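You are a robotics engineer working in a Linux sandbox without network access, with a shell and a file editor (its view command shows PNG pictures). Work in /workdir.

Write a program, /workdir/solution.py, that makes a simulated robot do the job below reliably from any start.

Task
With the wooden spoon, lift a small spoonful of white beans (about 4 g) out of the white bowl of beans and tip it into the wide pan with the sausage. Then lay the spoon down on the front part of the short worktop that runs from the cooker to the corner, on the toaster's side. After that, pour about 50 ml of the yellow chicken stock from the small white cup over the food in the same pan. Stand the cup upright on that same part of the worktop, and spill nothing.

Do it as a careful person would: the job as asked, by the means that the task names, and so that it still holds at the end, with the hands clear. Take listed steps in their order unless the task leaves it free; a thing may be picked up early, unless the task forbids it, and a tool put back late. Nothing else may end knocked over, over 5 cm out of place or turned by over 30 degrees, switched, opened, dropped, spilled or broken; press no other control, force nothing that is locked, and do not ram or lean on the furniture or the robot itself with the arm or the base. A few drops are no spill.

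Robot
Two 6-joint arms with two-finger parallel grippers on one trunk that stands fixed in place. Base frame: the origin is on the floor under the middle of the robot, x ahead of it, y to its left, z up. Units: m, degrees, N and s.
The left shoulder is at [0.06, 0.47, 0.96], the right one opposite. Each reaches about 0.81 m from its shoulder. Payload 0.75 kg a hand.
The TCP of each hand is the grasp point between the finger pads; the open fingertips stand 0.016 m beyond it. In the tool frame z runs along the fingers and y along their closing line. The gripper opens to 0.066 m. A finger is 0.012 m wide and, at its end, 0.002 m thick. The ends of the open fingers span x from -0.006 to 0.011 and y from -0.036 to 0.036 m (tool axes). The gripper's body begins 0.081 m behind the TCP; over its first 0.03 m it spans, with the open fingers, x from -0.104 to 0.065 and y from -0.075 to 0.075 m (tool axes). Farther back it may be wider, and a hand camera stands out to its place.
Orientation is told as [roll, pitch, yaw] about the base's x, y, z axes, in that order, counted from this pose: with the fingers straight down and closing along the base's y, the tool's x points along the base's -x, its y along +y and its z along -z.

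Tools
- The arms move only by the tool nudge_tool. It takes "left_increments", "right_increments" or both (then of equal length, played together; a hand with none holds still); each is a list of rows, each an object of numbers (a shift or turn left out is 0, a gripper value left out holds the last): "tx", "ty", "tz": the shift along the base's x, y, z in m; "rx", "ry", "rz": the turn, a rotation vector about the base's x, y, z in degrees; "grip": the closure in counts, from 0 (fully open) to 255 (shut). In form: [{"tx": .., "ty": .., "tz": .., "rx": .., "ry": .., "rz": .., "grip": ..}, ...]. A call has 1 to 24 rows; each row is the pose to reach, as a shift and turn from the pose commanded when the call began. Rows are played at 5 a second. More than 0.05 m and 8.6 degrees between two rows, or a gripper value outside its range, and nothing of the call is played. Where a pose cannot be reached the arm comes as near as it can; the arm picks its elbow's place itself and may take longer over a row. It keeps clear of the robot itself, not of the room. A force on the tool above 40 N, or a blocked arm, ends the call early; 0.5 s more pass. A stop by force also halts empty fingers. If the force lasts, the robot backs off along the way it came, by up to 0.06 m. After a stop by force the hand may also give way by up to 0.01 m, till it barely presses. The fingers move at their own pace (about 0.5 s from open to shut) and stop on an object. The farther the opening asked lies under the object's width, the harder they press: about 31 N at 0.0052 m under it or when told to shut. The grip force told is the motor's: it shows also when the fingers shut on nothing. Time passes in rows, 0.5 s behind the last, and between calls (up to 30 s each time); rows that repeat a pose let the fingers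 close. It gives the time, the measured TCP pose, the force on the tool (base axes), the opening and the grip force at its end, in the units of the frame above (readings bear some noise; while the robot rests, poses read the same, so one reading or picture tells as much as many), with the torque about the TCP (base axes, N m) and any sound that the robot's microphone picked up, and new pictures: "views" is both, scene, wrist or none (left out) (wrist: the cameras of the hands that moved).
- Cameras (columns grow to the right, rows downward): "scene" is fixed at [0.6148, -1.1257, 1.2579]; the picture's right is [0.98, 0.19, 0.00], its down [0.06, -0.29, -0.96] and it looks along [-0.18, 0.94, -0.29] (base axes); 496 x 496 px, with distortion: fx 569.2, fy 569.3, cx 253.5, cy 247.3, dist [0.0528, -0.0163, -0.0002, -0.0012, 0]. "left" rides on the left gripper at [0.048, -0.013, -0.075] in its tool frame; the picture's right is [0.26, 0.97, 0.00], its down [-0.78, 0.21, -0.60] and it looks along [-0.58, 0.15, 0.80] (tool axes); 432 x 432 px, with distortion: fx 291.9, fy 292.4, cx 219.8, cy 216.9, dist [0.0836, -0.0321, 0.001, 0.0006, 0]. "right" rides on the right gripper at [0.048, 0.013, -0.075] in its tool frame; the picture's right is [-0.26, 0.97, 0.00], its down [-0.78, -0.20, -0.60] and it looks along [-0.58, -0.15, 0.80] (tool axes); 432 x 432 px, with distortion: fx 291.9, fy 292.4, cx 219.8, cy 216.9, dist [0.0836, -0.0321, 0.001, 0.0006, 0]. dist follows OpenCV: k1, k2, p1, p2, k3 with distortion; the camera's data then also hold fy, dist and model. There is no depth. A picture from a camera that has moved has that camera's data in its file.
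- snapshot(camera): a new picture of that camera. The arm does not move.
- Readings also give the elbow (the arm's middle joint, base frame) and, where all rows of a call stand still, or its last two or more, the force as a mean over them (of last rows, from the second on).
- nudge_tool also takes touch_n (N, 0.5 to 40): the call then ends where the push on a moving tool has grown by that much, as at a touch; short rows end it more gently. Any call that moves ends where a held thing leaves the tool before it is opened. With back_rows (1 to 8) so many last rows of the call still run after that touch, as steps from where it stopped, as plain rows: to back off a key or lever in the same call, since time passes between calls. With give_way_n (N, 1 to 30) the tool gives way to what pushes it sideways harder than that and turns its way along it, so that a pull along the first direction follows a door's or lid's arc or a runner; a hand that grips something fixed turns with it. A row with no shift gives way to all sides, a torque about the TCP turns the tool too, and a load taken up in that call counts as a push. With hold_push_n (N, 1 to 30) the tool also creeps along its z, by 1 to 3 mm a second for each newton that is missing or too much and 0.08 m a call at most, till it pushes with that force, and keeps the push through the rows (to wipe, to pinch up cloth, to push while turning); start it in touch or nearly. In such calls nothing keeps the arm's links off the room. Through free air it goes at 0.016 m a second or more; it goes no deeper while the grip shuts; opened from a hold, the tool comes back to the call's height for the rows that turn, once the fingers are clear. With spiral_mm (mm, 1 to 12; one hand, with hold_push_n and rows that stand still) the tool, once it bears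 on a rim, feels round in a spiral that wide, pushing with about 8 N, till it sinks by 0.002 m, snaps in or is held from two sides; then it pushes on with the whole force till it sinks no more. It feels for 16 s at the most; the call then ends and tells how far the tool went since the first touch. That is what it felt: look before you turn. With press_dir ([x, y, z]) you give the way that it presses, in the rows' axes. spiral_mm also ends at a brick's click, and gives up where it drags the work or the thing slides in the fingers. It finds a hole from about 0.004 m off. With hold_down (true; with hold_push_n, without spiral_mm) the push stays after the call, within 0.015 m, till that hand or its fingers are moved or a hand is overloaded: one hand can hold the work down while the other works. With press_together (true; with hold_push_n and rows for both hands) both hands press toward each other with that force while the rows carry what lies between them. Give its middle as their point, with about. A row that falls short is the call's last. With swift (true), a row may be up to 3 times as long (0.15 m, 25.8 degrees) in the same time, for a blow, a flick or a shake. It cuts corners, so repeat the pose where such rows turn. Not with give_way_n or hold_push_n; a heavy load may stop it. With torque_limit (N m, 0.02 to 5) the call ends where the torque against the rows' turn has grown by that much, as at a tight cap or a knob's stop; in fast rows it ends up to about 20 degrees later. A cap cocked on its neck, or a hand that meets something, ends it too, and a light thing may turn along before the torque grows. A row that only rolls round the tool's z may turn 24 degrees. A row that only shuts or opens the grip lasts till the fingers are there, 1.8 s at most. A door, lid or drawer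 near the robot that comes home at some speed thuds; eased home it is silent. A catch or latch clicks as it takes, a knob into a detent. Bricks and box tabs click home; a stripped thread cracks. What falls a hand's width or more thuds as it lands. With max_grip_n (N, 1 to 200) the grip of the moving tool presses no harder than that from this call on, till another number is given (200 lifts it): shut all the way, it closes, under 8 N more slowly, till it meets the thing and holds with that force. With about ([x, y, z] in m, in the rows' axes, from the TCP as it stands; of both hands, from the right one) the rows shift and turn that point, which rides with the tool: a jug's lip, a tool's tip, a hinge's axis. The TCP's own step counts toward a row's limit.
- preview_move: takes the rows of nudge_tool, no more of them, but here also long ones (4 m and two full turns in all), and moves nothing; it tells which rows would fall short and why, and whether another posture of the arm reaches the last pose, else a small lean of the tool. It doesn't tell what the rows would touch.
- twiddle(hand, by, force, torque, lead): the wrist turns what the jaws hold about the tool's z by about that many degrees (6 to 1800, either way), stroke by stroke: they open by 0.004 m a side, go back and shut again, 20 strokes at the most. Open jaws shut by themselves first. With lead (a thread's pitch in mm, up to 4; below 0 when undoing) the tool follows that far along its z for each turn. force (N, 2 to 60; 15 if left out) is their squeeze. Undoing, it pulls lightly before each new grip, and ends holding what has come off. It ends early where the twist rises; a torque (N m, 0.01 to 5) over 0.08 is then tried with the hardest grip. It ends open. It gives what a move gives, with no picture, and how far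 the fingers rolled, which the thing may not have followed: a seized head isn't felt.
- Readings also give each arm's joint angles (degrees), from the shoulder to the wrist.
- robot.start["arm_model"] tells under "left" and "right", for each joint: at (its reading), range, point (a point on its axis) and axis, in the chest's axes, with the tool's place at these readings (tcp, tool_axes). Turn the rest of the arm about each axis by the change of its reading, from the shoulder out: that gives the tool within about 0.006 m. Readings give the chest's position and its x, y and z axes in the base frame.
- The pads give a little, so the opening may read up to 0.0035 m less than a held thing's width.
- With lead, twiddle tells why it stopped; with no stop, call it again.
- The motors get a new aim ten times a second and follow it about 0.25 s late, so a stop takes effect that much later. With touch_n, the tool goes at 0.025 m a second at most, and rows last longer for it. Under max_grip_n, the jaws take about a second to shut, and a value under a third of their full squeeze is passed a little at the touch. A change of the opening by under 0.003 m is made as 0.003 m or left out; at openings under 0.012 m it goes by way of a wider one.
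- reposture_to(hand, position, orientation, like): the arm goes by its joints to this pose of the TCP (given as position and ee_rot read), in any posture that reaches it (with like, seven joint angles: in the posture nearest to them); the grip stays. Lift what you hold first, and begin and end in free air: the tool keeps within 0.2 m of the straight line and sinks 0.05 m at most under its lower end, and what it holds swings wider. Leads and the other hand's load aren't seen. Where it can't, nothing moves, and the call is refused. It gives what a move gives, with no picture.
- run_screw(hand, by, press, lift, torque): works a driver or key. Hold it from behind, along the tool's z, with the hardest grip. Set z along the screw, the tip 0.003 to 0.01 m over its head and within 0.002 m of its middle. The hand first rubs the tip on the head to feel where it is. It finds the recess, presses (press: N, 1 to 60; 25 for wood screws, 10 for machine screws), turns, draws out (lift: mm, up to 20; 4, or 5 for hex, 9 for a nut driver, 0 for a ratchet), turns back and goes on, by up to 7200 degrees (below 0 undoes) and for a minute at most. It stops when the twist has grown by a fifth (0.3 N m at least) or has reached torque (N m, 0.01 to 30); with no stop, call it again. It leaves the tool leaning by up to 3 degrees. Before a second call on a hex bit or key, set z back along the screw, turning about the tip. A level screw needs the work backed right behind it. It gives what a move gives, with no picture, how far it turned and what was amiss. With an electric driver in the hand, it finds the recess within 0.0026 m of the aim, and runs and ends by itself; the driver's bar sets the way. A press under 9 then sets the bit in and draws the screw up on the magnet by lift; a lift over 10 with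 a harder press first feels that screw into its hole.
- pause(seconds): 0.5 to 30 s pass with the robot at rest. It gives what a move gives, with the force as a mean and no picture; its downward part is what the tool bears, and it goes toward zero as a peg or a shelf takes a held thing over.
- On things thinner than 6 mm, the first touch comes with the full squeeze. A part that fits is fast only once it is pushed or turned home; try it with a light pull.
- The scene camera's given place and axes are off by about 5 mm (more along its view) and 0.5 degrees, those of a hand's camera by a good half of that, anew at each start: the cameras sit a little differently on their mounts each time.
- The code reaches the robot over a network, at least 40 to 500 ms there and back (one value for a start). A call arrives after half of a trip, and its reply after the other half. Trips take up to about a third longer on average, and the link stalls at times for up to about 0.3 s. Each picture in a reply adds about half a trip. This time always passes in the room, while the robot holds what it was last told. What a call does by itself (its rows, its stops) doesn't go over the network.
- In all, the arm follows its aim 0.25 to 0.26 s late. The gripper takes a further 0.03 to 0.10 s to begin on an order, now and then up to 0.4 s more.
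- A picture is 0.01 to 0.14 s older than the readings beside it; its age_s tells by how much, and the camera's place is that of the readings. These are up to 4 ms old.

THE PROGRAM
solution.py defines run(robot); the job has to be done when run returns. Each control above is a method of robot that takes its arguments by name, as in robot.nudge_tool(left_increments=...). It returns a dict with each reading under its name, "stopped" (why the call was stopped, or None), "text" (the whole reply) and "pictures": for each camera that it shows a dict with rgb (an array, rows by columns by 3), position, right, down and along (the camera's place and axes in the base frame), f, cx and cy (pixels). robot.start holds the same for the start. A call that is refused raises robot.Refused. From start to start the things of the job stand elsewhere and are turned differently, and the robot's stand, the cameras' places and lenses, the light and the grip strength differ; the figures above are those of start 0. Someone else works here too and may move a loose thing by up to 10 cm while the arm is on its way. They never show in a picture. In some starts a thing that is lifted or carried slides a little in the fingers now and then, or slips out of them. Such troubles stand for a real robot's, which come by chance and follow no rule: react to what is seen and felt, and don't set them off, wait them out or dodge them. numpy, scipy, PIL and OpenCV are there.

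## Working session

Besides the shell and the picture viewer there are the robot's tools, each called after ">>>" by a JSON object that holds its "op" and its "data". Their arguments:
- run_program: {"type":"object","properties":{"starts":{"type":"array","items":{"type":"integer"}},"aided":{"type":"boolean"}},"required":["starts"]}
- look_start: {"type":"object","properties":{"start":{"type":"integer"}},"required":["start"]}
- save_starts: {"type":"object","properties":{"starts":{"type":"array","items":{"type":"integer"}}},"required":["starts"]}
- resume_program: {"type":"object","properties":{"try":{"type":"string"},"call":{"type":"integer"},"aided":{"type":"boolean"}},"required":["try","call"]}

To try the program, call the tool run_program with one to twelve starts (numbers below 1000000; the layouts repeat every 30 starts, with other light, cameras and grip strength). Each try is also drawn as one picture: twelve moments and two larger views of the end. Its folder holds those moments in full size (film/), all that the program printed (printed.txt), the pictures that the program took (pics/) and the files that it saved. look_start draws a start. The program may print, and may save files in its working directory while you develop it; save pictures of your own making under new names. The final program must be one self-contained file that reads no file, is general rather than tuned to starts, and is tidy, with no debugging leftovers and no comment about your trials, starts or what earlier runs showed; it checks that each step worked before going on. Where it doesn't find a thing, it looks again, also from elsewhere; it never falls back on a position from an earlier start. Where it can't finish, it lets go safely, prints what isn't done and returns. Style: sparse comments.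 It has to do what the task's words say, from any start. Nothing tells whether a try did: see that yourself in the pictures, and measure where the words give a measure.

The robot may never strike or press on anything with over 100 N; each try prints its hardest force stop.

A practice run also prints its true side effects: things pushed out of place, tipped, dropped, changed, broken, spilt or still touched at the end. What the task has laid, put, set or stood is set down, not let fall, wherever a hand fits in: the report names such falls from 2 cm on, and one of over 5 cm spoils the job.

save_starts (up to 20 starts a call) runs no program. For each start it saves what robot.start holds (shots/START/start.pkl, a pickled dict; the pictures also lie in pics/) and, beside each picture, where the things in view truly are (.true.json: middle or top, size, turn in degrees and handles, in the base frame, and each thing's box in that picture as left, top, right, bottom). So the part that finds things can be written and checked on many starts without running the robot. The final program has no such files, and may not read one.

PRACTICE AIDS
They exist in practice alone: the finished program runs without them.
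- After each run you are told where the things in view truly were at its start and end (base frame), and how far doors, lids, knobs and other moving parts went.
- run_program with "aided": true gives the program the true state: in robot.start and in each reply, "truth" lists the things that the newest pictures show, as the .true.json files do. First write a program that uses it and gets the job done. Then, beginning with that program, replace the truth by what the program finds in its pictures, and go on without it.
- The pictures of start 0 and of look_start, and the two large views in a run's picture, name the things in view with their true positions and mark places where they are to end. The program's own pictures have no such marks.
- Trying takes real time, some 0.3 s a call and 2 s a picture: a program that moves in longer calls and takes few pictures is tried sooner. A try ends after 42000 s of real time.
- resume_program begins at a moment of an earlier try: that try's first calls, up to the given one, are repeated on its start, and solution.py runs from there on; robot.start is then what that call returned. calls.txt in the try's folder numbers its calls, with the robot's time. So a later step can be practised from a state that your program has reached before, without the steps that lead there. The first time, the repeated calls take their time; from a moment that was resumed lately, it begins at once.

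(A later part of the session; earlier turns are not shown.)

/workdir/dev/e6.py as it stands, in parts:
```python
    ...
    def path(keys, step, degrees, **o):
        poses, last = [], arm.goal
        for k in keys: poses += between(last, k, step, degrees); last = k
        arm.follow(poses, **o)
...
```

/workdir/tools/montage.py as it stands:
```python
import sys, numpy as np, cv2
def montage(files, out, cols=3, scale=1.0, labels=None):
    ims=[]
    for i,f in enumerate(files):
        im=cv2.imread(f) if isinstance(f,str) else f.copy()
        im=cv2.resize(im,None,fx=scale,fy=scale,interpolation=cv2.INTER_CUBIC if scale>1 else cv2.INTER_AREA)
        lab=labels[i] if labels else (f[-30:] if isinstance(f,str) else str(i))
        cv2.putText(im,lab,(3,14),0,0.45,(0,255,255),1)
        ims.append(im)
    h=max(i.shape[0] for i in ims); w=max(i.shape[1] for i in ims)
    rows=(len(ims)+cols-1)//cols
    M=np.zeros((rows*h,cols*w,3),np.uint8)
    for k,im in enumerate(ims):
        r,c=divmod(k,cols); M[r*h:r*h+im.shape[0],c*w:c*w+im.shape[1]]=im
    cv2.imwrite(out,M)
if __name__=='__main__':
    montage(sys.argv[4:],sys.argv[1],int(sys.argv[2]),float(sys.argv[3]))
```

>>> {"op": "run_program", "data": {"starts": [173,174,175,176,177,178,179,180,181,182,183,184]}}

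```text
start 173: the program ran to its end; ended at 597 s after 331 calls; force stops 0; side effects: none; picture: runs/038_start173/film.png
truly, at the start (base frame, m): wooden spoon middle [0.402, -0.352, 0.92], turned 93.0 degrees; bean bowl middle [0.53, -0.519, 0.95], turned -175.0 degrees; saute pan middle [0.455, 0.054, 0.967], turned -154.0 degrees; short worktop top [0.52, -0.39, 0.914], turned -90.0 degrees; small white cup middle [0.535, -0.355, 0.95], turned -49.0 degrees; phone middle [0.425, 0.695, 0.918], turned -72.0 degrees
truly, at the end (base frame, m): wooden spoon middle [0.409, -0.412, 0.92], turned 90.0 degrees; bean bowl middle [0.53, -0.519, 0.95], turned -175.0 degrees; saute pan middle [0.455, 0.054, 0.967], turned -154.0 degrees; short worktop top [0.52, -0.39, 0.914], turned -90.0 degrees; small white cup middle [0.52, -0.258, 0.95], turned -22.0 degrees; phone middle [0.425, 0.695, 0.918], turned -72.0 degrees
truly, parts that move: toaster cancel button slides from 0 (shut) to 2 (open) mm: -0 at the start, -0 to -0 on the way, -0 at the end; toaster browning dial turns from 0 (shut) to 250 (open) degrees: 100 at the start, 100 to 100 on the way, 100 at the end; gadget drawer slides from 0 (shut) to 380 (open) mm: 0 at the start, 0 to 0 on the way, 0 at the end; toaster lever slides from 0 (shut) to 76 (open) mm: -0 at the start, -0 to -0 on the way, -0 at the end; microwave time dial turns from 0 (shut) to 240 (open) degrees: 0 at the start, 0 to 0 on the way, 0 at the end; microwave stop button slides from 0 (shut) to 2 (open) mm: -0 at the start, -0 to -0 on the way, -0 at the end; microwave start button slides from 0 (shut) to 2 (open) mm: -0 at the start, -0 to -0 on the way, -0 at the end; rear right ring knob turns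 from 0 (shut) to 165 (open) degrees: 0 at the start, 0 to 0 on the way, 0 at the end
4 beans and 47 ml of stock went into the pan.

start 174: the program ran to its end; ended at 332 s after 173 calls; force stops 0; side effects: none; picture: runs/038_start174/film.png
truly, at the start (base frame, m): wooden spoon middle [0.352, -0.352, 0.92], turned 93.0 degrees; bean bowl middle [0.488, -0.382, 0.95], turned 177.0 degrees; saute pan middle [0.484, 0.051, 0.967], turned -171.0 degrees; short worktop top [0.47, -0.39, 0.914], turned -90.0 degrees; small white cup middle [0.45, -0.225, 0.95], turned -172.0 degrees; phone middle [0.375, 0.695, 0.918], turned -72.0 degrees; toaster cancel button middle [0.595, -0.468, 0.952], slid to -0.0 (shut 0.0, open 0.002); saucepan middle [0.626, 0.52, 0.992], turned 142.0 degrees; salt pig middle [0.651, -0.249, 0.973], turned -108.0 degrees; toaster browning dial middle [0.583, -0.527, 0.952], turned to 100.0 degrees (shut 0.0, open 250.0)
truly, at the end (base frame, m): wooden spoon middle [0.363, -0.503, 0.92], turned 90.0 degrees; bean bowl middle [0.488, -0.382, 0.95], turned 177.0 degrees; saute pan middle [0.484, 0.051, 0.967], turned -171.0 degrees; short worktop top [0.47, -0.39, 0.914], turned -90.0 degrees; small white cup middle [0.472, -0.239, 0.95], turned 177.0 degrees; phone middle [0.375, 0.695, 0.918], turned -72.0 degrees; toaster cancel button middle [0.595, -0.468, 0.952], slid to -0.0 (shut 0.0, open 0.002); salt pig middle [0.651, -0.249, 0.973], turned -108.0 degrees; saucepan middle [0.626, 0.52, 0.992], turned 142.0 degrees; toaster browning dial middle [0.583, -0.527, 0.952], turned to 100.0 degrees (shut 0.0, open 250.0)
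truly, parts that move: toaster cancel button slides from 0 (shut) to 2 (open) mm: -0 at the start, -0 to -0 on the way, -0 at the end; toaster browning dial turns from 0 (shut) to 250 (open) degrees: 100 at the start, 100 to 100 on the way, 100 at the end; gadget drawer slides from 0 (shut) to 380 (open) mm: 0 at the start, 0 to 0 on the way, 0 at the end; toaster lever slides from 0 (shut) to 76 (open) mm: -0 at the start, -0 to -0 on the way, -0 at the end; oven dial turns from 0 (shut) to 260 (open) degrees: 0 at the start, 0 to 0 on the way, 0 at the end; rear right ring knob turns from 0 (shut) to 165 (open) degrees: 0 at the start, 0 to 0 on the way, 0 at the end; front right ring knob turns from 0 (shut) to 165 (open) degrees: 0 at the start, 0 to 0 on the way, 0 at the end; oven light button slides from 0 (shut) to 2 (open) mm: -0 at the start, -0 to -0 on the way, -0 at the end
4 beans and 51 ml of stock went into the pan.

start 175: the program ran to its end; ended at 396 s after 207 calls; force stops 0; side effects: none; picture: runs/038_start175/film.png
truly, at the start (base frame, m): wooden spoon middle [0.402, -0.352, 0.92], turned 93.0 degrees; bean bowl middle [0.539, -0.479, 0.95], turned 89.0 degrees; saute pan middle [0.455, 0.054, 0.967], turned -154.0 degrees; short worktop top [0.52, -0.39, 0.914], turned -90.0 degrees; small white cup middle [0.485, -0.277, 0.95], turned -12.0 degrees; phone middle [0.425, 0.695, 0.918], turned -72.0 degrees
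truly, at the end (base frame, m): wooden spoon middle [0.407, -0.362, 0.92], turned 89.0 degrees; bean bowl middle [0.54, -0.481, 0.95], turned 85.0 degrees; saute pan middle [0.455, 0.054, 0.967], turned -154.0 degrees; short worktop top [0.52, -0.39, 0.914], turned -90.0 degrees; small white cup middle [0.518, -0.256, 0.95], turned 4.0 degrees; phone middle [0.425, 0.695, 0.918], turned -72.0 degrees
truly, parts that move: toaster cancel button slides from 0 (shut) to 2 (open) mm: -0 at the start, -0 to -0 on the way, -0 at the end; toaster browning dial turns from 0 (shut) to 250 (open) degrees: 100 at the start, 100 to 100 on the way, 100 at the end; gadget drawer slides from 0 (shut) to 380 (open) mm: 0 at the start, 0 to 0 on the way, 0 at the end; toaster lever slides from 0 (shut) to 76 (open) mm: -0 at the start, -0 to -0 on the way, -0 at the end; microwave time dial turns from 0 (shut) to 240 (open) degrees: 0 at the start, 0 to 0 on the way, 0 at the end; oven dial turns from 0 (shut) to 260 (open) degrees: 0 at the start, 0 to 0 on the way, 0 at the end; rear right ring knob turns from 0 (shut) to 165 (open) degrees: 0 at the start, 0 to 0 on the way, 0 at the end; front right ring knob turns from 0 (shut) to 165 (open) degrees: 0 at the start, 0 to 0 on the way, 0 at the end
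4 beans and 53 ml of stock went into the pan.

start 176: the program ran to its end; ended at 428 s after 203 calls; force stops 0; side effects: none; picture: runs/038_start176/film.png
truly, at the start (base frame, m): wooden spoon middle [0.352, -0.352, 0.92], turned 93.0 degrees; bean bowl middle [0.478, -0.44, 0.95], turned -90.0 degrees; saute pan middle [0.342, 0.029, 0.967], turned -177.0 degrees; short worktop top [0.47, -0.39, 0.914], turned -90.0 degrees; small white cup middle [0.478, -0.282, 0.95], turned 139.0 degrees; phone middle [0.375, 0.695, 0.918], turned -72.0 degrees; toaster cancel button middle [0.595, -0.468, 0.952], slid to -0.0 (shut 0.0, open 0.002); saucepan middle [0.626, 0.52, 0.992], turned 142.0 degrees; salt pig middle [0.651, -0.249, 0.973], turned -108.0 degrees; toaster browning dial middle [0.583, -0.527, 0.952], turned to 100.0 degrees (shut 0.0, open 250.0)
truly, at the end (base frame, m): wooden spoon middle [0.358, -0.483, 0.92], turned 89.0 degrees; bean bowl middle [0.478, -0.44, 0.95], turned -91.0 degrees; saute pan middle [0.342, 0.029, 0.967], turned -177.0 degrees; short worktop top [0.47, -0.39, 0.914], turned -90.0 degrees; small white cup middle [0.468, -0.257, 0.95], turned 143.0 degrees; phone middle [0.375, 0.695, 0.918], turned -72.0 degrees; toaster cancel button middle [0.595, -0.468, 0.952], slid to -0.0 (shut 0.0, open 0.002); saucepan middle [0.626, 0.52, 0.992], turned 142.0 degrees; salt pig middle [0.651, -0.249, 0.973], turned -108.0 degrees; toaster browning dial middle [0.583, -0.527, 0.952], turned to 100.0 degrees (shut 0.0, open 250.0)
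truly, parts that move: toaster cancel button slides from 0 (shut) to 2 (open) mm: -0 at the start, -0 to -0 on the way, -0 at the end; toaster browning dial turns from 0 (shut) to 250 (open) degrees: 100 at the start, 100 to 100 on the way, 100 at the end; gadget drawer slides from 0 (shut) to 380 (open) mm: 0 at the start, 0 to 0 on the way, 0 at the end; toaster lever slides from 0 (shut) to 76 (open) mm: -0 at the start, -0 to -0 on the way, -0 at the end; rear right ring knob turns from 0 (shut) to 165 (open) degrees: 0 at the start, 0 to 0 on the way, 0 at the end; oven dial turns from 0 (shut) to 260 (open) degrees: 0 at the start, 0 to 0 on the way, 0 at the end; front right ring knob turns from 0 (shut) to 165 (open) degrees: 0 at the start, 0 to 0 on the way, 0 at the end
4 beans and 51 ml of stock went into the pan.

start 177: the program ran to its end; ended at 245 s after 143 calls; force stops 0; side effects: none; picture: runs/038_start177/film.png
truly, at the start (base frame, m): wooden spoon middle [0.352, -0.352, 0.92], turned 93.0 degrees; bean bowl middle [0.482, -0.402, 0.95], turned 98.0 degrees; saute pan middle [0.405, 0.054, 0.967], turned -154.0 degrees; short worktop top [0.47, -0.39, 0.914], turned -90.0 degrees; small white cup middle [0.482, -0.266, 0.95], turned 80.0 degrees; phone middle [0.375, 0.695, 0.918], turned -72.0 degrees; toaster cancel button middle [0.595, -0.468, 0.952], slid to -0.0 (shut 0.0, open 0.002); saucepan middle [0.626, 0.52, 0.992], turned 142.0 degrees; salt pig middle [0.651, -0.249, 0.973], turned -108.0 degrees; toaster browning dial middle [0.583, -0.527, 0.952], turned to 100.0 degrees (shut 0.0, open 250.0)
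truly, at the end (base frame, m): wooden spoon middle [0.361, -0.528, 0.92], turned 100.0 degrees; bean bowl middle [0.482, -0.402, 0.95], turned 98.0 degrees; saute pan middle [0.405, 0.054, 0.967], turned -154.0 degrees; short worktop top [0.47, -0.39, 0.914], turned -90.0 degrees; small white cup middle [0.472, -0.257, 0.95], turned 144.0 degrees; phone middle [0.375, 0.695, 0.918], turned -72.0 degrees; toaster cancel button middle [0.595, -0.468, 0.952], slid to -0.0 (shut 0.0, open 0.002); saucepan middle [0.626, 0.52, 0.992], turned 142.0 degrees; salt pig middle [0.651, -0.249, 0.973], turned -108.0 degrees; toaster browning dial middle [0.583, -0.527, 0.952], turned to 100.0 degrees (shut 0.0, open 250.0)
truly, parts that move: toaster cancel button slides from 0 (shut) to 2 (open) mm: -0 at the start, -0 to -0 on the way, -0 at the end; toaster browning dial turns from 0 (shut) to 250 (open) degrees: 100 at the start, 100 to 100 on the way, 100 at the end; gadget drawer slides from 0 (shut) to 380 (open) mm: 0 at the start, 0 to 0 on the way, 0 at the end; toaster lever slides from 0 (shut) to 76 (open) mm: -0 at the start, -0 to -0 on the way, -0 at the end; oven dial turns from 0 (shut) to 260 (open) degrees: 0 at the start, 0 to 0 on the way, 0 at the end; rear right ring knob turns from 0 (shut) to 165 (open) degrees: 0 at the start, 0 to 0 on the way, 0 at the end; front right ring knob turns from 0 (shut) to 165 (open) degrees: 0 at the start, 0 to 0 on the way, 0 at the end; oven light button slides from 0 (shut) to 2 (open) mm: -0 at the start, -0 to -0 on the way, -0 at the end
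4 beans and 53 ml of stock went into the pan.

start 178: the program ran to its end; ended at 792 s after 449 calls; force stops 2, the hardest at 45 N; side effects: none; picture: runs/038_start178/film.png
truly, at the start (base frame, m): wooden spoon middle [0.353, -0.323, 0.92], turned -81.0 degrees; bean bowl middle [0.494, -0.445, 0.95], turned 88.0 degrees; saute pan middle [0.305, 0.09, 0.967], turned 175.0 degrees; short worktop top [0.47, -0.39, 0.914], turned -90.0 degrees; small white cup middle [0.521, -0.274, 0.95], turned 169.0 degrees; phone middle [0.375, 0.695, 0.918], turned -72.0 degrees; toaster cancel button middle [0.595, -0.468, 0.952], slid to -0.0 (shut 0.0, open 0.002); toaster browning dial middle [0.583, -0.527, 0.952], turned to 100.0 degrees (shut 0.0, open 250.0); saucepan middle [0.626, 0.52, 0.992], turned 142.0 degrees; salt pig middle [0.651, -0.249, 0.973], turned -108.0 degrees
truly, at the end (base frame, m): wooden spoon middle [0.358, -0.303, 0.92], turned 91.0 degrees; bean bowl middle [0.495, -0.446, 0.95], turned 86.0 degrees; saute pan middle [0.305, 0.09, 0.967], turned 175.0 degrees; short worktop top [0.47, -0.39, 0.914], turned -90.0 degrees; small white cup middle [0.466, -0.257, 0.95], turned 114.0 degrees; toaster cancel button middle [0.595, -0.468, 0.952], slid to -0.0 (shut 0.0, open 0.002); toaster browning dial middle [0.583, -0.527, 0.952], turned to 100.0 degrees (shut 0.0, open 250.0); salt pig middle [0.651, -0.249, 0.973], turned -108.0 degrees; saucepan middle [0.626, 0.52, 0.992], turned 142.0 degrees
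truly, parts that move: toaster cancel button slides from 0 (shut) to 2 (open) mm: -0 at the start, -0 to -0 on the way, -0 at the end; toaster browning dial turns from 0 (shut) to 250 (open) degrees: 100 at the start, 100 to 100 on the way, 100 at the end; gadget drawer slides from 0 (shut) to 380 (open) mm: 0 at the start, 0 to 0 on the way, 0 at the end; toaster lever slides from 0 (shut) to 76 (open) mm: -0 at the start, -0 to -0 on the way, -0 at the end; microwave start button slides from 0 (shut) to 2 (open) mm: -0 at the start, -0 to -0 on the way, -0 at the end; microwave time dial turns from 0 (shut) to 240 (open) degrees: 0 at the start, 0 to 0 on the way, 0 at the end; microwave stop button slides from 0 (shut) to 2 (open) mm: -0 at the start, -0 to -0 on the way, -0 at the end; oven dial turns from 0 (shut) to 260 (open) degrees: 0 at the start, 0 to 0 on the way, 0 at the end
4 beans and 50 ml of stock went into the pan.

start 179: the program ran to its end; ended at 406 s after 249 calls; force stops 0; side effects: none; picture: runs/038_start179/film.png
truly, at the start (base frame, m): wooden spoon middle [0.412, -0.369, 0.92], turned 92.0 degrees; bean bowl middle [0.528, -0.44, 0.95], turned -90.0 degrees; saute pan middle [0.399, 0.066, 0.967], turned -178.0 degrees; short worktop top [0.52, -0.39, 0.914], turned -90.0 degrees; small white cup middle [0.524, -0.166, 0.95], turned 59.0 degrees; phone middle [0.425, 0.695, 0.918], turned -72.0 degrees
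truly, at the end (base frame, m): wooden spoon middle [0.408, -0.316, 0.92], turned 90.0 degrees; bean bowl middle [0.529, -0.441, 0.95], turned -92.0 degrees; saute pan middle [0.399, 0.066, 0.967], turned -178.0 degrees; short worktop top [0.52, -0.39, 0.914], turned -90.0 degrees; small white cup middle [0.518, -0.274, 0.95], turned -71.0 degrees
truly, parts that move: toaster cancel button slides from 0 (shut) to 2 (open) mm: -0 at the start, -0 to -0 on the way, -0 at the end; toaster browning dial turns from 0 (shut) to 250 (open) degrees: 100 at the start, 100 to 100 on the way, 100 at the end; gadget drawer slides from 0 (shut) to 380 (open) mm: 0 at the start, 0 to 0 on the way, 0 at the end; toaster lever slides from 0 (shut) to 76 (open) mm: -0 at the start, -0 to -0 on the way, -0 at the end; rear right ring knob turns from 0 (shut) to 165 (open) degrees: 0 at the start, 0 to 0 on the way, 0 at the end; oven dial turns from 0 (shut) to 260 (open) degrees: 0 at the start, 0 to 0 on the way, 0 at the end; front right ring knob turns from 0 (shut) to 165 (open) degrees: 0 at the start, 0 to 0 on the way, 0 at the end
4 beans and 52 ml of stock went into the pan.

start 180: the program ran to its end; ended at 705 s after 349 calls; force stops 0; side effects: none; picture: runs/038_start180/film.png
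truly, at the start (base frame, m): wooden spoon middle [0.402, -0.352, 0.92], turned 93.0 degrees; bean bowl middle [0.532, -0.484, 0.95], turned 83.0 degrees; saute pan middle [0.455, 0.054, 0.967], turned -154.0 degrees; short worktop top [0.52, -0.39, 0.914], turned -90.0 degrees; small white cup middle [0.509, -0.331, 0.95], turned -128.0 degrees; phone middle [0.425, 0.695, 0.918], turned -72.0 degrees; hob light button middle [0.599, 0.525, 1.49], slid to -0.0 (shut 0.0, open 0.002)
truly, at the end (base frame, m): wooden spoon middle [0.406, -0.412, 0.92], turned 91.0 degrees; bean bowl middle [0.532, -0.484, 0.95], turned 83.0 degrees; saute pan middle [0.455, 0.054, 0.967], turned -154.0 degrees; short worktop top [0.52, -0.39, 0.914], turned -90.0 degrees; small white cup middle [0.515, -0.257, 0.95], turned -96.0 degrees; phone middle [0.425, 0.695, 0.918], turned -72.0 degrees; hob light button middle [0.599, 0.525, 1.49], slid to -0.0 (shut 0.0, open 0.002)
truly, parts that move: hob light button slides from 0 (shut) to 2 (open) mm: -0 at the start, -0 to -0 on the way, -0 at the end; toaster cancel button slides from 0 (shut) to 2 (open) mm: -0 at the start, -0 to -0 on the way, -0 at the end; toaster browning dial turns from 0 (shut) to 250 (open) degrees: 100 at the start, 100 to 100 on the way, 100 at the end; gadget drawer slides from 0 (shut) to 380 (open) mm: 0 at the start, 0 to 0 on the way, 0 at the end; toaster lever slides from 0 (shut) to 76 (open) mm: -0 at the start, -0 to -0 on the way, -0 at the end; microwave time dial turns from 0 (shut) to 240 (open) degrees: 0 at the start, 0 to 0 on the way, 0 at the end; microwave stop button slides from 0 (shut) to 2 (open) mm: -0 at the start, -0 to -0 on the way, -0 at the end; microwave start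 button slides from 0 (shut) to 2 (open) mm: -0 at the start, -0 to -0 on the way, -0 at the end
4 beans and 49 ml of stock went into the pan.

start 181: the program ran to its end; ended at 508 s after 247 calls; force stops 0; side effects: none; picture: runs/038_start181/film.png
truly, at the start (base frame, m): wooden spoon middle [0.352, -0.352, 0.92], turned 93.0 degrees; bean bowl middle [0.483, -0.343, 0.95], turned 177.0 degrees; saute pan middle [0.405, 0.054, 0.967], turned -154.0 degrees; short worktop top [0.47, -0.39, 0.914], turned -90.0 degrees; small white cup middle [0.47, -0.23, 0.95], turned -90.0 degrees; phone middle [0.375, 0.695, 0.918], turned -72.0 degrees; toaster cancel button middle [0.595, -0.468, 0.952], slid to -0.0 (shut 0.0, open 0.002); salt pig middle [0.651, -0.249, 0.973], turned -108.0 degrees; saucepan middle [0.626, 0.52, 0.992], turned 142.0 degrees; toaster browning dial middle [0.583, -0.527, 0.952], turned to 100.0 degrees (shut 0.0, open 250.0)
truly, at the end (base frame, m): wooden spoon middle [0.36, -0.452, 0.92], turned 89.0 degrees; bean bowl middle [0.483, -0.343, 0.95], turned 177.0 degrees; saute pan middle [0.405, 0.054, 0.967], turned -154.0 degrees; short worktop top [0.47, -0.39, 0.914], turned -90.0 degrees; small white cup middle [0.41, -0.214, 0.95], turned -17.0 degrees; phone middle [0.375, 0.695, 0.918], turned -72.0 degrees; toaster cancel button middle [0.595, -0.468, 0.952], slid to -0.0 (shut 0.0, open 0.002); salt pig middle [0.651, -0.249, 0.973], turned -108.0 degrees; saucepan middle [0.626, 0.52, 0.992], turned 142.0 degrees; toaster browning dial middle [0.583, -0.527, 0.952], turned to 100.0 degrees (shut 0.0, open 250.0)
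truly, parts that move: toaster cancel button slides from 0 (shut) to 2 (open) mm: -0 at the start, -0 to -0 on the way, -0 at the end; toaster browning dial turns from 0 (shut) to 250 (open) degrees: 100 at the start, 100 to 100 on the way, 100 at the end; gadget drawer slides from 0 (shut) to 380 (open) mm: 0 at the start, 0 to 0 on the way, 0 at the end; toaster lever slides from 0 (shut) to 76 (open) mm: -0 at the start, -0 to -0 on the way, -0 at the end; oven dial turns from 0 (shut) to 260 (open) degrees: 0 at the start, 0 to 0 on the way, 0 at the end; rear right ring knob turns from 0 (shut) to 165 (open) degrees: 0 at the start, 0 to 0 on the way, 0 at the end; front right ring knob turns from 0 (shut) to 165 (open) degrees: 0 at the start, 0 to 0 on the way, 0 at the end; oven light button slides from 0 (shut) to 2 (open) mm: -0 at the start, -0 to -0 on the way, -0 at the end
4 beans and 51 ml of stock went into the pan.

start 182: the program ran to its end; ended at 472 s after 242 calls; force stops 0; side effects: none; picture: runs/038_start182/film.png
truly, at the start (base frame, m): wooden spoon middle [0.352, -0.352, 0.92], turned 93.0 degrees; bean bowl middle [0.478, -0.553, 0.95], turned -88.0 degrees; saute pan middle [0.405, 0.054, 0.967], turned -154.0 degrees; short worktop top [0.47, -0.39, 0.914], turned -90.0 degrees; small white cup middle [0.493, -0.28, 0.95], turned -60.0 degrees; phone middle [0.375, 0.695, 0.918], turned -72.0 degrees; toaster cancel button middle [0.595, -0.468, 0.952], slid to -0.0 (shut 0.0, open 0.002); salt pig middle [0.651, -0.249, 0.973], turned -108.0 degrees; saucepan middle [0.626, 0.52, 0.992], turned 142.0 degrees; toaster browning dial middle [0.583, -0.527, 0.952], turned to 100.0 degrees (shut 0.0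, open 250.0)
truly, at the end (base frame, m): wooden spoon middle [0.361, -0.409, 0.92], turned 90.0 degrees; bean bowl middle [0.478, -0.553, 0.95], turned -88.0 degrees; saute pan middle [0.405, 0.054, 0.967], turned -154.0 degrees; short worktop top [0.47, -0.39, 0.914], turned -90.0 degrees; small white cup middle [0.476, -0.256, 0.95], turned -49.0 degrees; phone middle [0.375, 0.695, 0.918], turned -72.0 degrees; toaster cancel button middle [0.595, -0.468, 0.952], slid to -0.0 (shut 0.0, open 0.002); salt pig middle [0.651, -0.249, 0.973], turned -108.0 degrees; saucepan middle [0.626, 0.52, 0.992], turned 142.0 degrees; toaster browning dial middle [0.583, -0.527, 0.952], turned to 100.0 degrees (shut 0.0, open 250.0)
truly, parts that move: toaster cancel button slides from 0 (shut) to 2 (open) mm: -0 at the start, -0 to -0 on the way, -0 at the end; toaster browning dial turns from 0 (shut) to 250 (open) degrees: 100 at the start, 100 to 100 on the way, 100 at the end; toaster lever slides from 0 (shut) to 76 (open) mm: -0 at the start, -0 to -0 on the way, -0 at the end; gadget drawer slides from 0 (shut) to 380 (open) mm: 0 at the start, 0 to 0 on the way, 0 at the end; microwave start button slides from 0 (shut) to 2 (open) mm: -0 at the start, -0 to -0 on the way, -0 at the end; microwave stop button slides from 0 (shut) to 2 (open) mm: -0 at the start, -0 to -0 on the way, -0 at the end; microwave time dial turns from 0 (shut) to 240 (open) degrees: 0 at the start, 0 to 0 on the way, 0 at the end; oven dial turns from 0 (shut) to 260 (open) degrees: 0 at the start, 0 to 0 on the way, 0 at the end
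4 beans and 47 ml of stock went into the pan.

start 183: the program ran to its end; ended at 485 s after 262 calls; force stops 0; side effects: spilled 5 ml or g; something was spilt; picture: runs/038_start183/film.png
truly, at the start (base frame, m): wooden spoon middle [0.352, -0.352, 0.92], turned 93.0 degrees; bean bowl middle [0.478, -0.44, 0.95], turned -90.0 degrees; saute pan middle [0.405, 0.054, 0.967], turned -154.0 degrees; short worktop top [0.47, -0.39, 0.914], turned -90.0 degrees; small white cup middle [0.525, -0.265, 0.95], turned 1.0 degrees; phone middle [0.375, 0.695, 0.918], turned -72.0 degrees; toaster cancel button middle [0.595, -0.468, 0.952], slid to -0.0 (shut 0.0, open 0.002); saucepan middle [0.626, 0.52, 0.992], turned 142.0 degrees; toaster browning dial middle [0.583, -0.527, 0.952], turned to 100.0 degrees (shut 0.0, open 250.0); salt pig middle [0.651, -0.249, 0.973], turned -108.0 degrees
truly, at the end (base frame, m): wooden spoon middle [0.36, -0.324, 0.92], turned 91.0 degrees; bean bowl middle [0.478, -0.44, 0.95], turned -91.0 degrees; saute pan middle [0.405, 0.054, 0.967], turned -154.0 degrees; short worktop top [0.47, -0.39, 0.914], turned -90.0 degrees; small white cup middle [0.466, -0.257, 0.95], turned -51.0 degrees; phone middle [0.375, 0.695, 0.918], turned -72.0 degrees; toaster cancel button middle [0.595, -0.468, 0.952], slid to -0.0 (shut 0.0, open 0.002); saucepan middle [0.626, 0.52, 0.992], turned 142.0 degrees; toaster browning dial middle [0.583, -0.527, 0.952], turned to 100.0 degrees (shut 0.0, open 250.0); salt pig middle [0.651, -0.249, 0.973], turned -108.0 degrees
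truly, parts that move: toaster cancel button slides from 0 (shut) to 2 (open) mm: -0 at the start, -0 to -0 on the way, -0 at the end; toaster browning dial turns from 0 (shut) to 250 (open) degrees: 100 at the start, 100 to 100 on the way, 100 at the end; toaster lever slides from 0 (shut) to 76 (open) mm: -0 at the start, -0 to -0 on the way, -0 at the end; gadget drawer slides from 0 (shut) to 380 (open) mm: 0 at the start, 0 to 0 on the way, 0 at the end; oven dial turns from 0 (shut) to 260 (open) degrees: 0 at the start, 0 to 0 on the way, 0 at the end; rear right ring knob turns from 0 (shut) to 165 (open) degrees: 0 at the start, 0 to 0 on the way, 0 at the end; front right ring knob turns from 0 (shut) to 165 (open) degrees: 0 at the start, 0 to 0 on the way, 0 at the end; oven light button slides from 0 (shut) to 2 (open) mm: -0 at the start, -0 to -0 on the way, -0 at the end
4 beans and 48 ml of stock went into the pan.

start 184: the program ran to its end; ended at 423 s after 218 calls; force stops 0; side effects: none; picture: runs/038_start184/film.png
truly, at the start (base frame, m): wooden spoon middle [0.352, -0.402, 0.92], turned 93.0 degrees; bean bowl middle [0.478, -0.49, 0.95], turned -90.0 degrees; saute pan middle [0.316, -0.006, 0.967], turned -171.0 degrees; small white cup middle [0.499, -0.281, 0.95], turned -155.0 degrees; phone middle [0.375, 0.645, 0.918], turned -72.0 degrees; toaster cancel button middle [0.596, -0.518, 0.952], slid to -0.0 (shut 0.0, open 0.002); toaster browning dial middle [0.584, -0.577, 0.952], turned to 100.0 degrees (shut 0.0, open 250.0); saucepan middle [0.626, 0.47, 0.992], turned 142.0 degrees
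truly, at the end (base frame, m): wooden spoon middle [0.362, -0.534, 0.92], turned 91.0 degrees; bean bowl middle [0.478, -0.49, 0.95], turned -90.0 degrees; saute pan middle [0.316, -0.006, 0.967], turned -170.0 degrees; small white cup middle [0.466, -0.306, 0.95], turned -156.0 degrees; phone middle [0.375, 0.645, 0.918], turned -72.0 degrees; toaster cancel button middle [0.596, -0.518, 0.952], slid to -0.0 (shut 0.0, open 0.002); toaster browning dial middle [0.584, -0.577, 0.952], turned to 100.0 degrees (shut 0.0, open 250.0); saucepan middle [0.626, 0.47, 0.992], turned 142.0 degrees
truly, parts that move: toaster cancel button slides from 0 (shut) to 2 (open) mm: -0 at the start, -0 to -0 on the way, -0 at the end; toaster browning dial turns from 0 (shut) to 250 (open) degrees: 100 at the start, 100 to 100 on the way, 100 at the end; gadget drawer slides from 0 (shut) to 380 (open) mm: 0 at the start, 0 to 0 on the way, 0 at the end; toaster lever slides from 0 (shut) to 76 (open) mm: -0 at the start, -0 to -0 on the way, -0 at the end; rear right ring knob turns from 0 (shut) to 165 (open) degrees: 0 at the start, 0 to 0 on the way, 0 at the end; oven dial turns from 0 (shut) to 260 (open) degrees: 0 at the start, 0 to 0 on the way, 0 at the end; front right ring knob turns from 0 (shut) to 165 (open) degrees: 0 at the start, 0 to 0 on the way, 0 at the end; oven door turns from 0 (shut) to 88 (open) degrees: 0 at the start, 0 to 0 on the way, 0 at the end
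4 beans and 50 ml of stock went into the pan.
```

View /workdir/runs/038_start183/film.png

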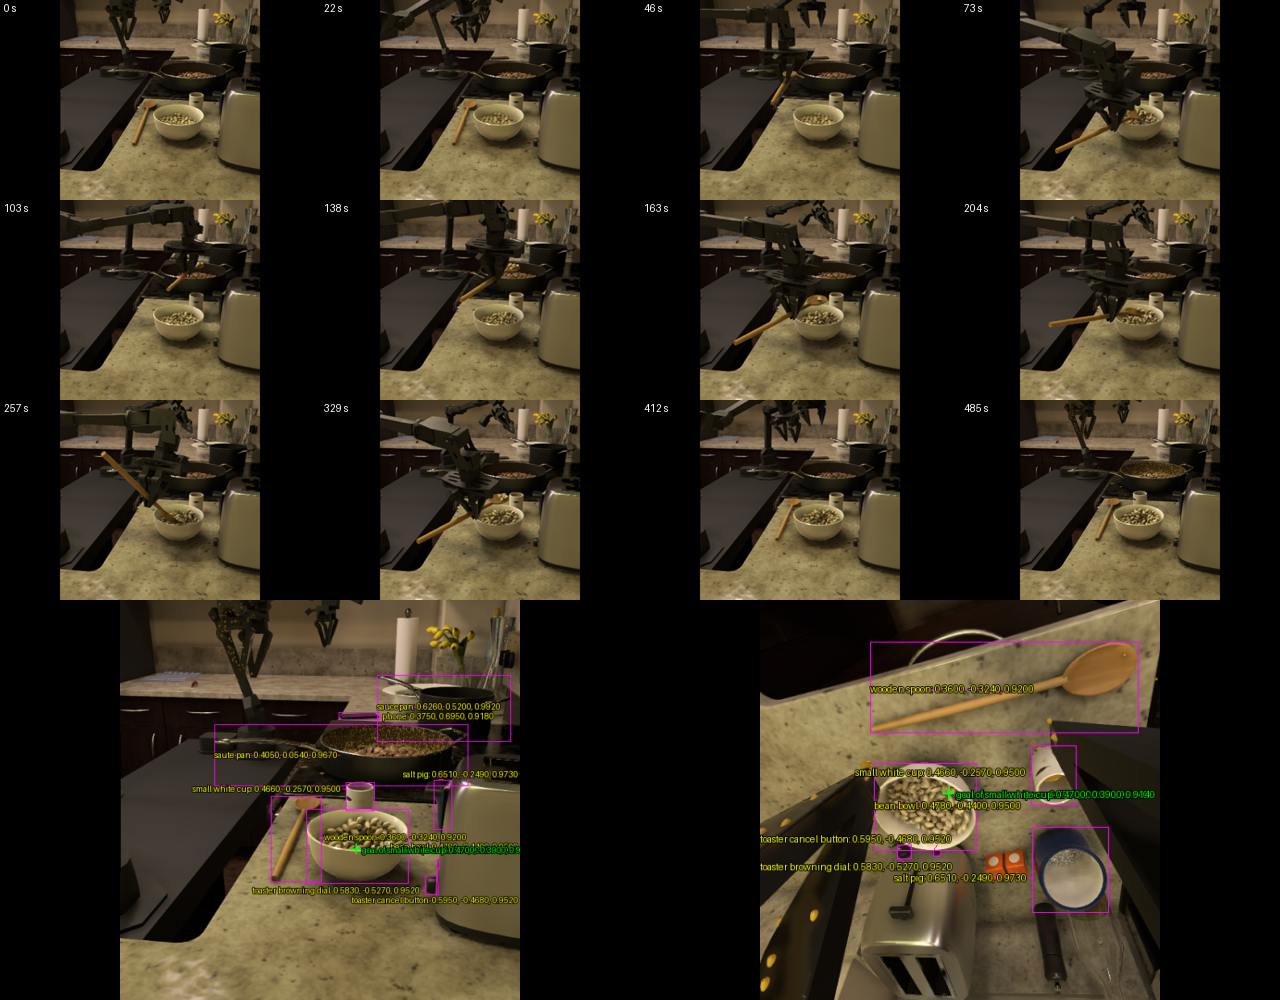

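```bash
cd /workdir; cat tools/picsheet.py; cat runs/038_start183/printed.txt; ls runs/038_start183/pics/*.png | xargs -n1 basename | tr '\n' ' '; tail -50 runs/038_start183/calls.txt | tr '\n' ';'
```

```text
import sys,glob,cv2,json,numpy as np
run,a,b=sys.argv[1],int(sys.argv[2]),int(sys.argv[3]); size=int(sys.argv[4]) if len(sys.argv)>4 else 260; cols=int(sys.argv[5]) if len(sys.argv)>5 else 5
fs=[f for f in sorted(glob.glob(f'/workdir/runs/{run}/pics/*.png')) if a<=int(f.split('/')[-1][:3])<=b]
ims=[]
for f in fs:
    im=cv2.resize(cv2.imread(f),(size,size),interpolation=cv2.INTER_AREA); j=json.load(open(f[:-3]+'json'))
    cv2.putText(im,f.split('/')[-1][:5]+' '+' '.join(f'{v:.3f}' for v in j['position']),(3,14),0,0.42,(0,255,255),1); ims.append(im)
while len(ims)%cols: ims.append(0*ims[0])
cv2.imwrite('/workdir/view/a.png',np.vstack([np.hstack(ims[i:i+cols]) for i in range(0,len(ims),cols)]))
4 beans and 48 ml of stock went into the pan.
000_left.png 000_right.png 000_scene.png 002_right.png 004_right.png 007_right.png 009_right.png 012_right.png 014_right.png 017_right.png 020_right.png 022_left.png 025_right.png 027_right.png 029_right.png 032_right.png 034_right.png 036_right.png 039_right.png 042_right.png 048_right.png 050_right.png 053_right.png 062_right.png 066_right.png 072_right.png 077_right.png 083_left.png 087_right.png 094_right.png 098_left.png 102_right.png 109_right.png 115_right.png 122_right.png 124_right.png 136_right.png 139_right.png 145_right.png 150_right.png 155_left.png 159_right.png 165_right.png 174_right.png 178_right.png 183_right.png 188_right.png 192_left.png 196_right.png 201_right.png 205_left.png 208_right.png 215_right.png 221_right.png 225_right.png 230_left.png 232_left.png 238_left.png 239_right.png 242_right.png 248_right.png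 250_right.png 253_left.png 255_right.png 257_right.png 259_right.png 262_right.png 267_right.png 269_right.png 271_right.png 273_right.png 276_right.png 278_right.png 280_right.png 282_left.png 283_right.png 286_right.png 288_right.png 292_right.png 294_right.png 296_right.png 301_right.png 213 411.6 s nudge_tool;214 411.7 s snapshot;215 414.0 s nudge_tool;216 414.2 s snapshot;217 415.1 s nudge_tool;218 415.2 s snapshot;219 416.4 s nudge_tool;220 416.5 s snapshot;221 418.6 s nudge_tool;222 419.5 s nudge_tool;223 419.6 s snapshot;224 421.5 s nudge_tool;225 422.7 s nudge_tool;226 423.5 s nudge_tool;227 424.4 s nudge_tool;228 424.5 s snapshot;229 426.1 s nudge_tool;230 426.3 s snapshot;231 428.2 s nudge_tool;232 428.4 s snapshot;233 430.9 s nudge_tool;234 431.0 s snapshot;235 433.6 s nudge_tool;236 433.7 s snapshot;237 436.2 s nudge_tool;238 436.3 s snapshot;239 438.8 s nudge_tool;240 438.9 s snapshot;241 445.2 s nudge_tool;242 445.4 s snapshot;243 445.5 s snapshot;244 449.0 s nudge_tool;245 451.7 s nudge_tool;246 451.9 s snapshot;247 456.0 s nudge_tool;248 456.1 s snapshot;249 458.2 s nudge_tool;250 460.8 s nudge_tool;251 460.9 s snapshot;252 467.2 s nudge_tool;253 467.3 s snapshot;254 470.2 s nudge_tool;255 470.3 s snapshot;256 472.9 s nudge_tool;257 476.2 s nudge_tool;258 478.6 s nudge_tool;259 481.8 s nudge_tool;260 482.0 s snapshot;261 482.9 s nudge_tool;262 485.0 s nudge_tool;
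```

```bash
cd /workdir && python3 tools/picsheet.py 038_start183 259 301 300 4
```

```text
(no output)
```

View /workdir/view/a.png

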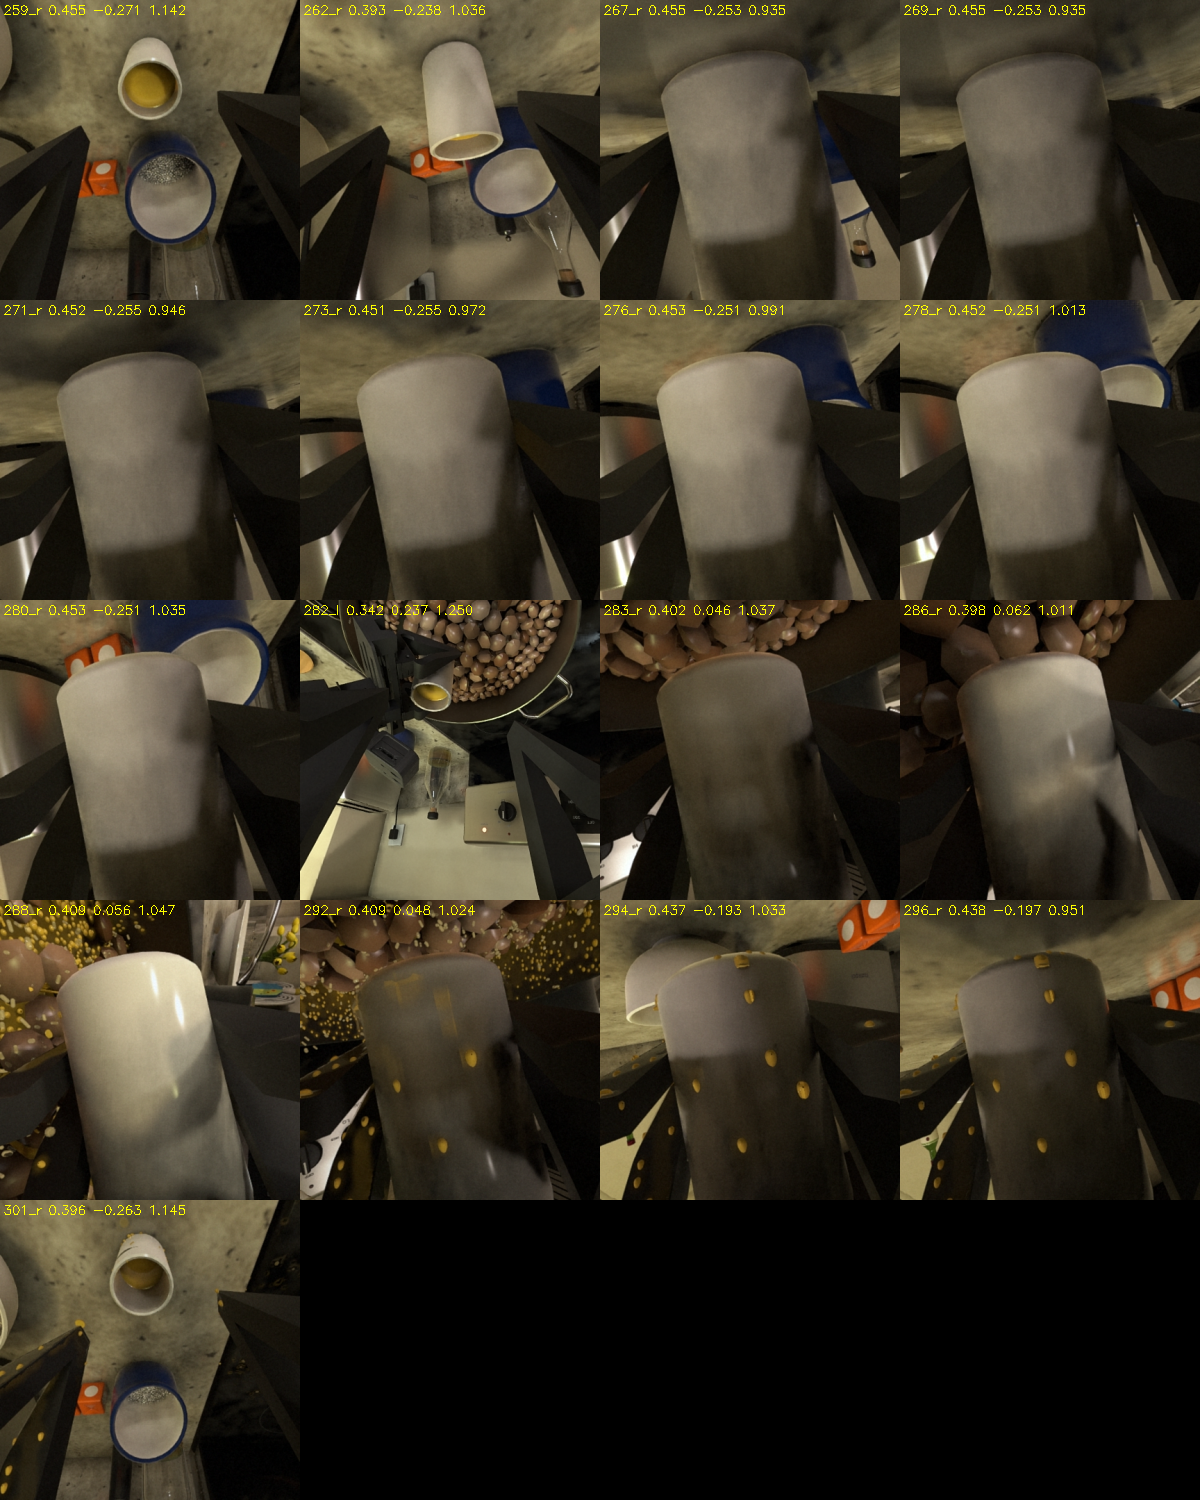

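```bash
cd /workdir && cat > tools/pourpics.py <<'EOF'
import sys,glob,cv2,json,numpy as np,os
sys.path.insert(0,'/workdir/tools')
from montage import montage
ims=[];lab=[]
for run in [r for a in sys.argv[1:] for r in sorted(glob.glob(f'/workdir/runs/{a}*'))]:
    num=lambda f:int(os.path.basename(f).split('_')[0])
    L=sorted(glob.glob(run+'/pics/*_left.png'),key=num); R=[f for f in sorted(glob.glob(run+'/pics/*_right.png'),key=num) if num(f)>num(L[-1])]
    if len(R)<5: continue
    for f in (R[0],R[2],R[3]):
        im=cv2.imread(f); im=(255*(im/255.)**0.7).astype(np.uint8); ims.append(im[:300]); lab.append(os.path.basename(run)[9:]+' '+str(num(f)))
montage(ims,'/workdir/view/a.png',6,0.55,lab)
EOF
python3 tools/pourpics.py 038
```

```text
(no output)
```

View /workdir/view/a.png

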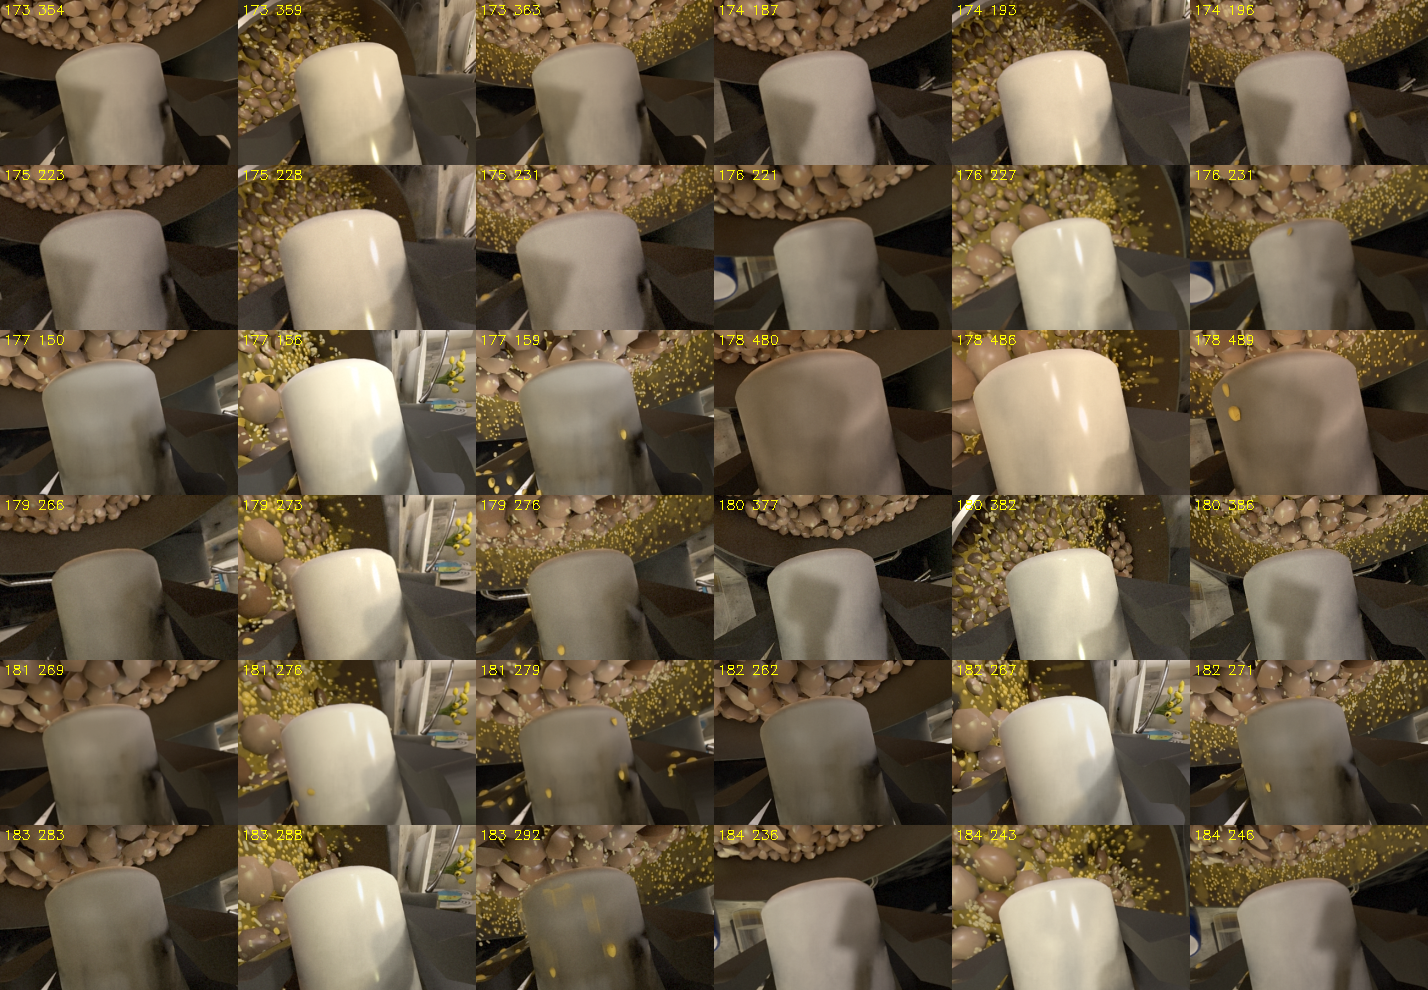

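```bash
cd /workdir && python3 tools/pourpics.py 035 037 && python3 -c "
import cv2; a=cv2.imread('view/a.png'); cv2.imwrite('view/a.png',cv2.resize(a,None,fx=0.85,fy=0.85,interpolation=cv2.INTER_AREA))"; ls dev tools
```

```text
dev:
base0.py
common.py
cuploop.py
cuponly.py
debug.py
e1.py
e10.py
e11.py
e2.py
e3.py
e4.py
e5.py
e6.py
e7.py
e8.py
e9.py
kin.py
r1.py
r2.py
stockonly.py
variant.json

tools:
brief.py
cnt.py
cups.py
dev.py
dishes.py
dishrows.py
dry.py
dry_stubs.py
ed.py
ends.py
finalcheck.py
fooddiff.py
gaugeall.py
gaugeeval.py
gt.py
holdcand.py
holdeval.py
holdset.py
holdstat.py
hovereval.py
layouts.py
lever.py
montage.py
moved.py
n.sh
picsheet.py
pourpics.py
ref0.pkl
replay.py
roll.py
seateval.py
seateval2.py
seatlib.py
seats.py
seatset.py
seatstat.py
shiftstat.py
show.py
showgauge.py
showhold.py
showhover.py
showseat.py
slides.py
track.py
```

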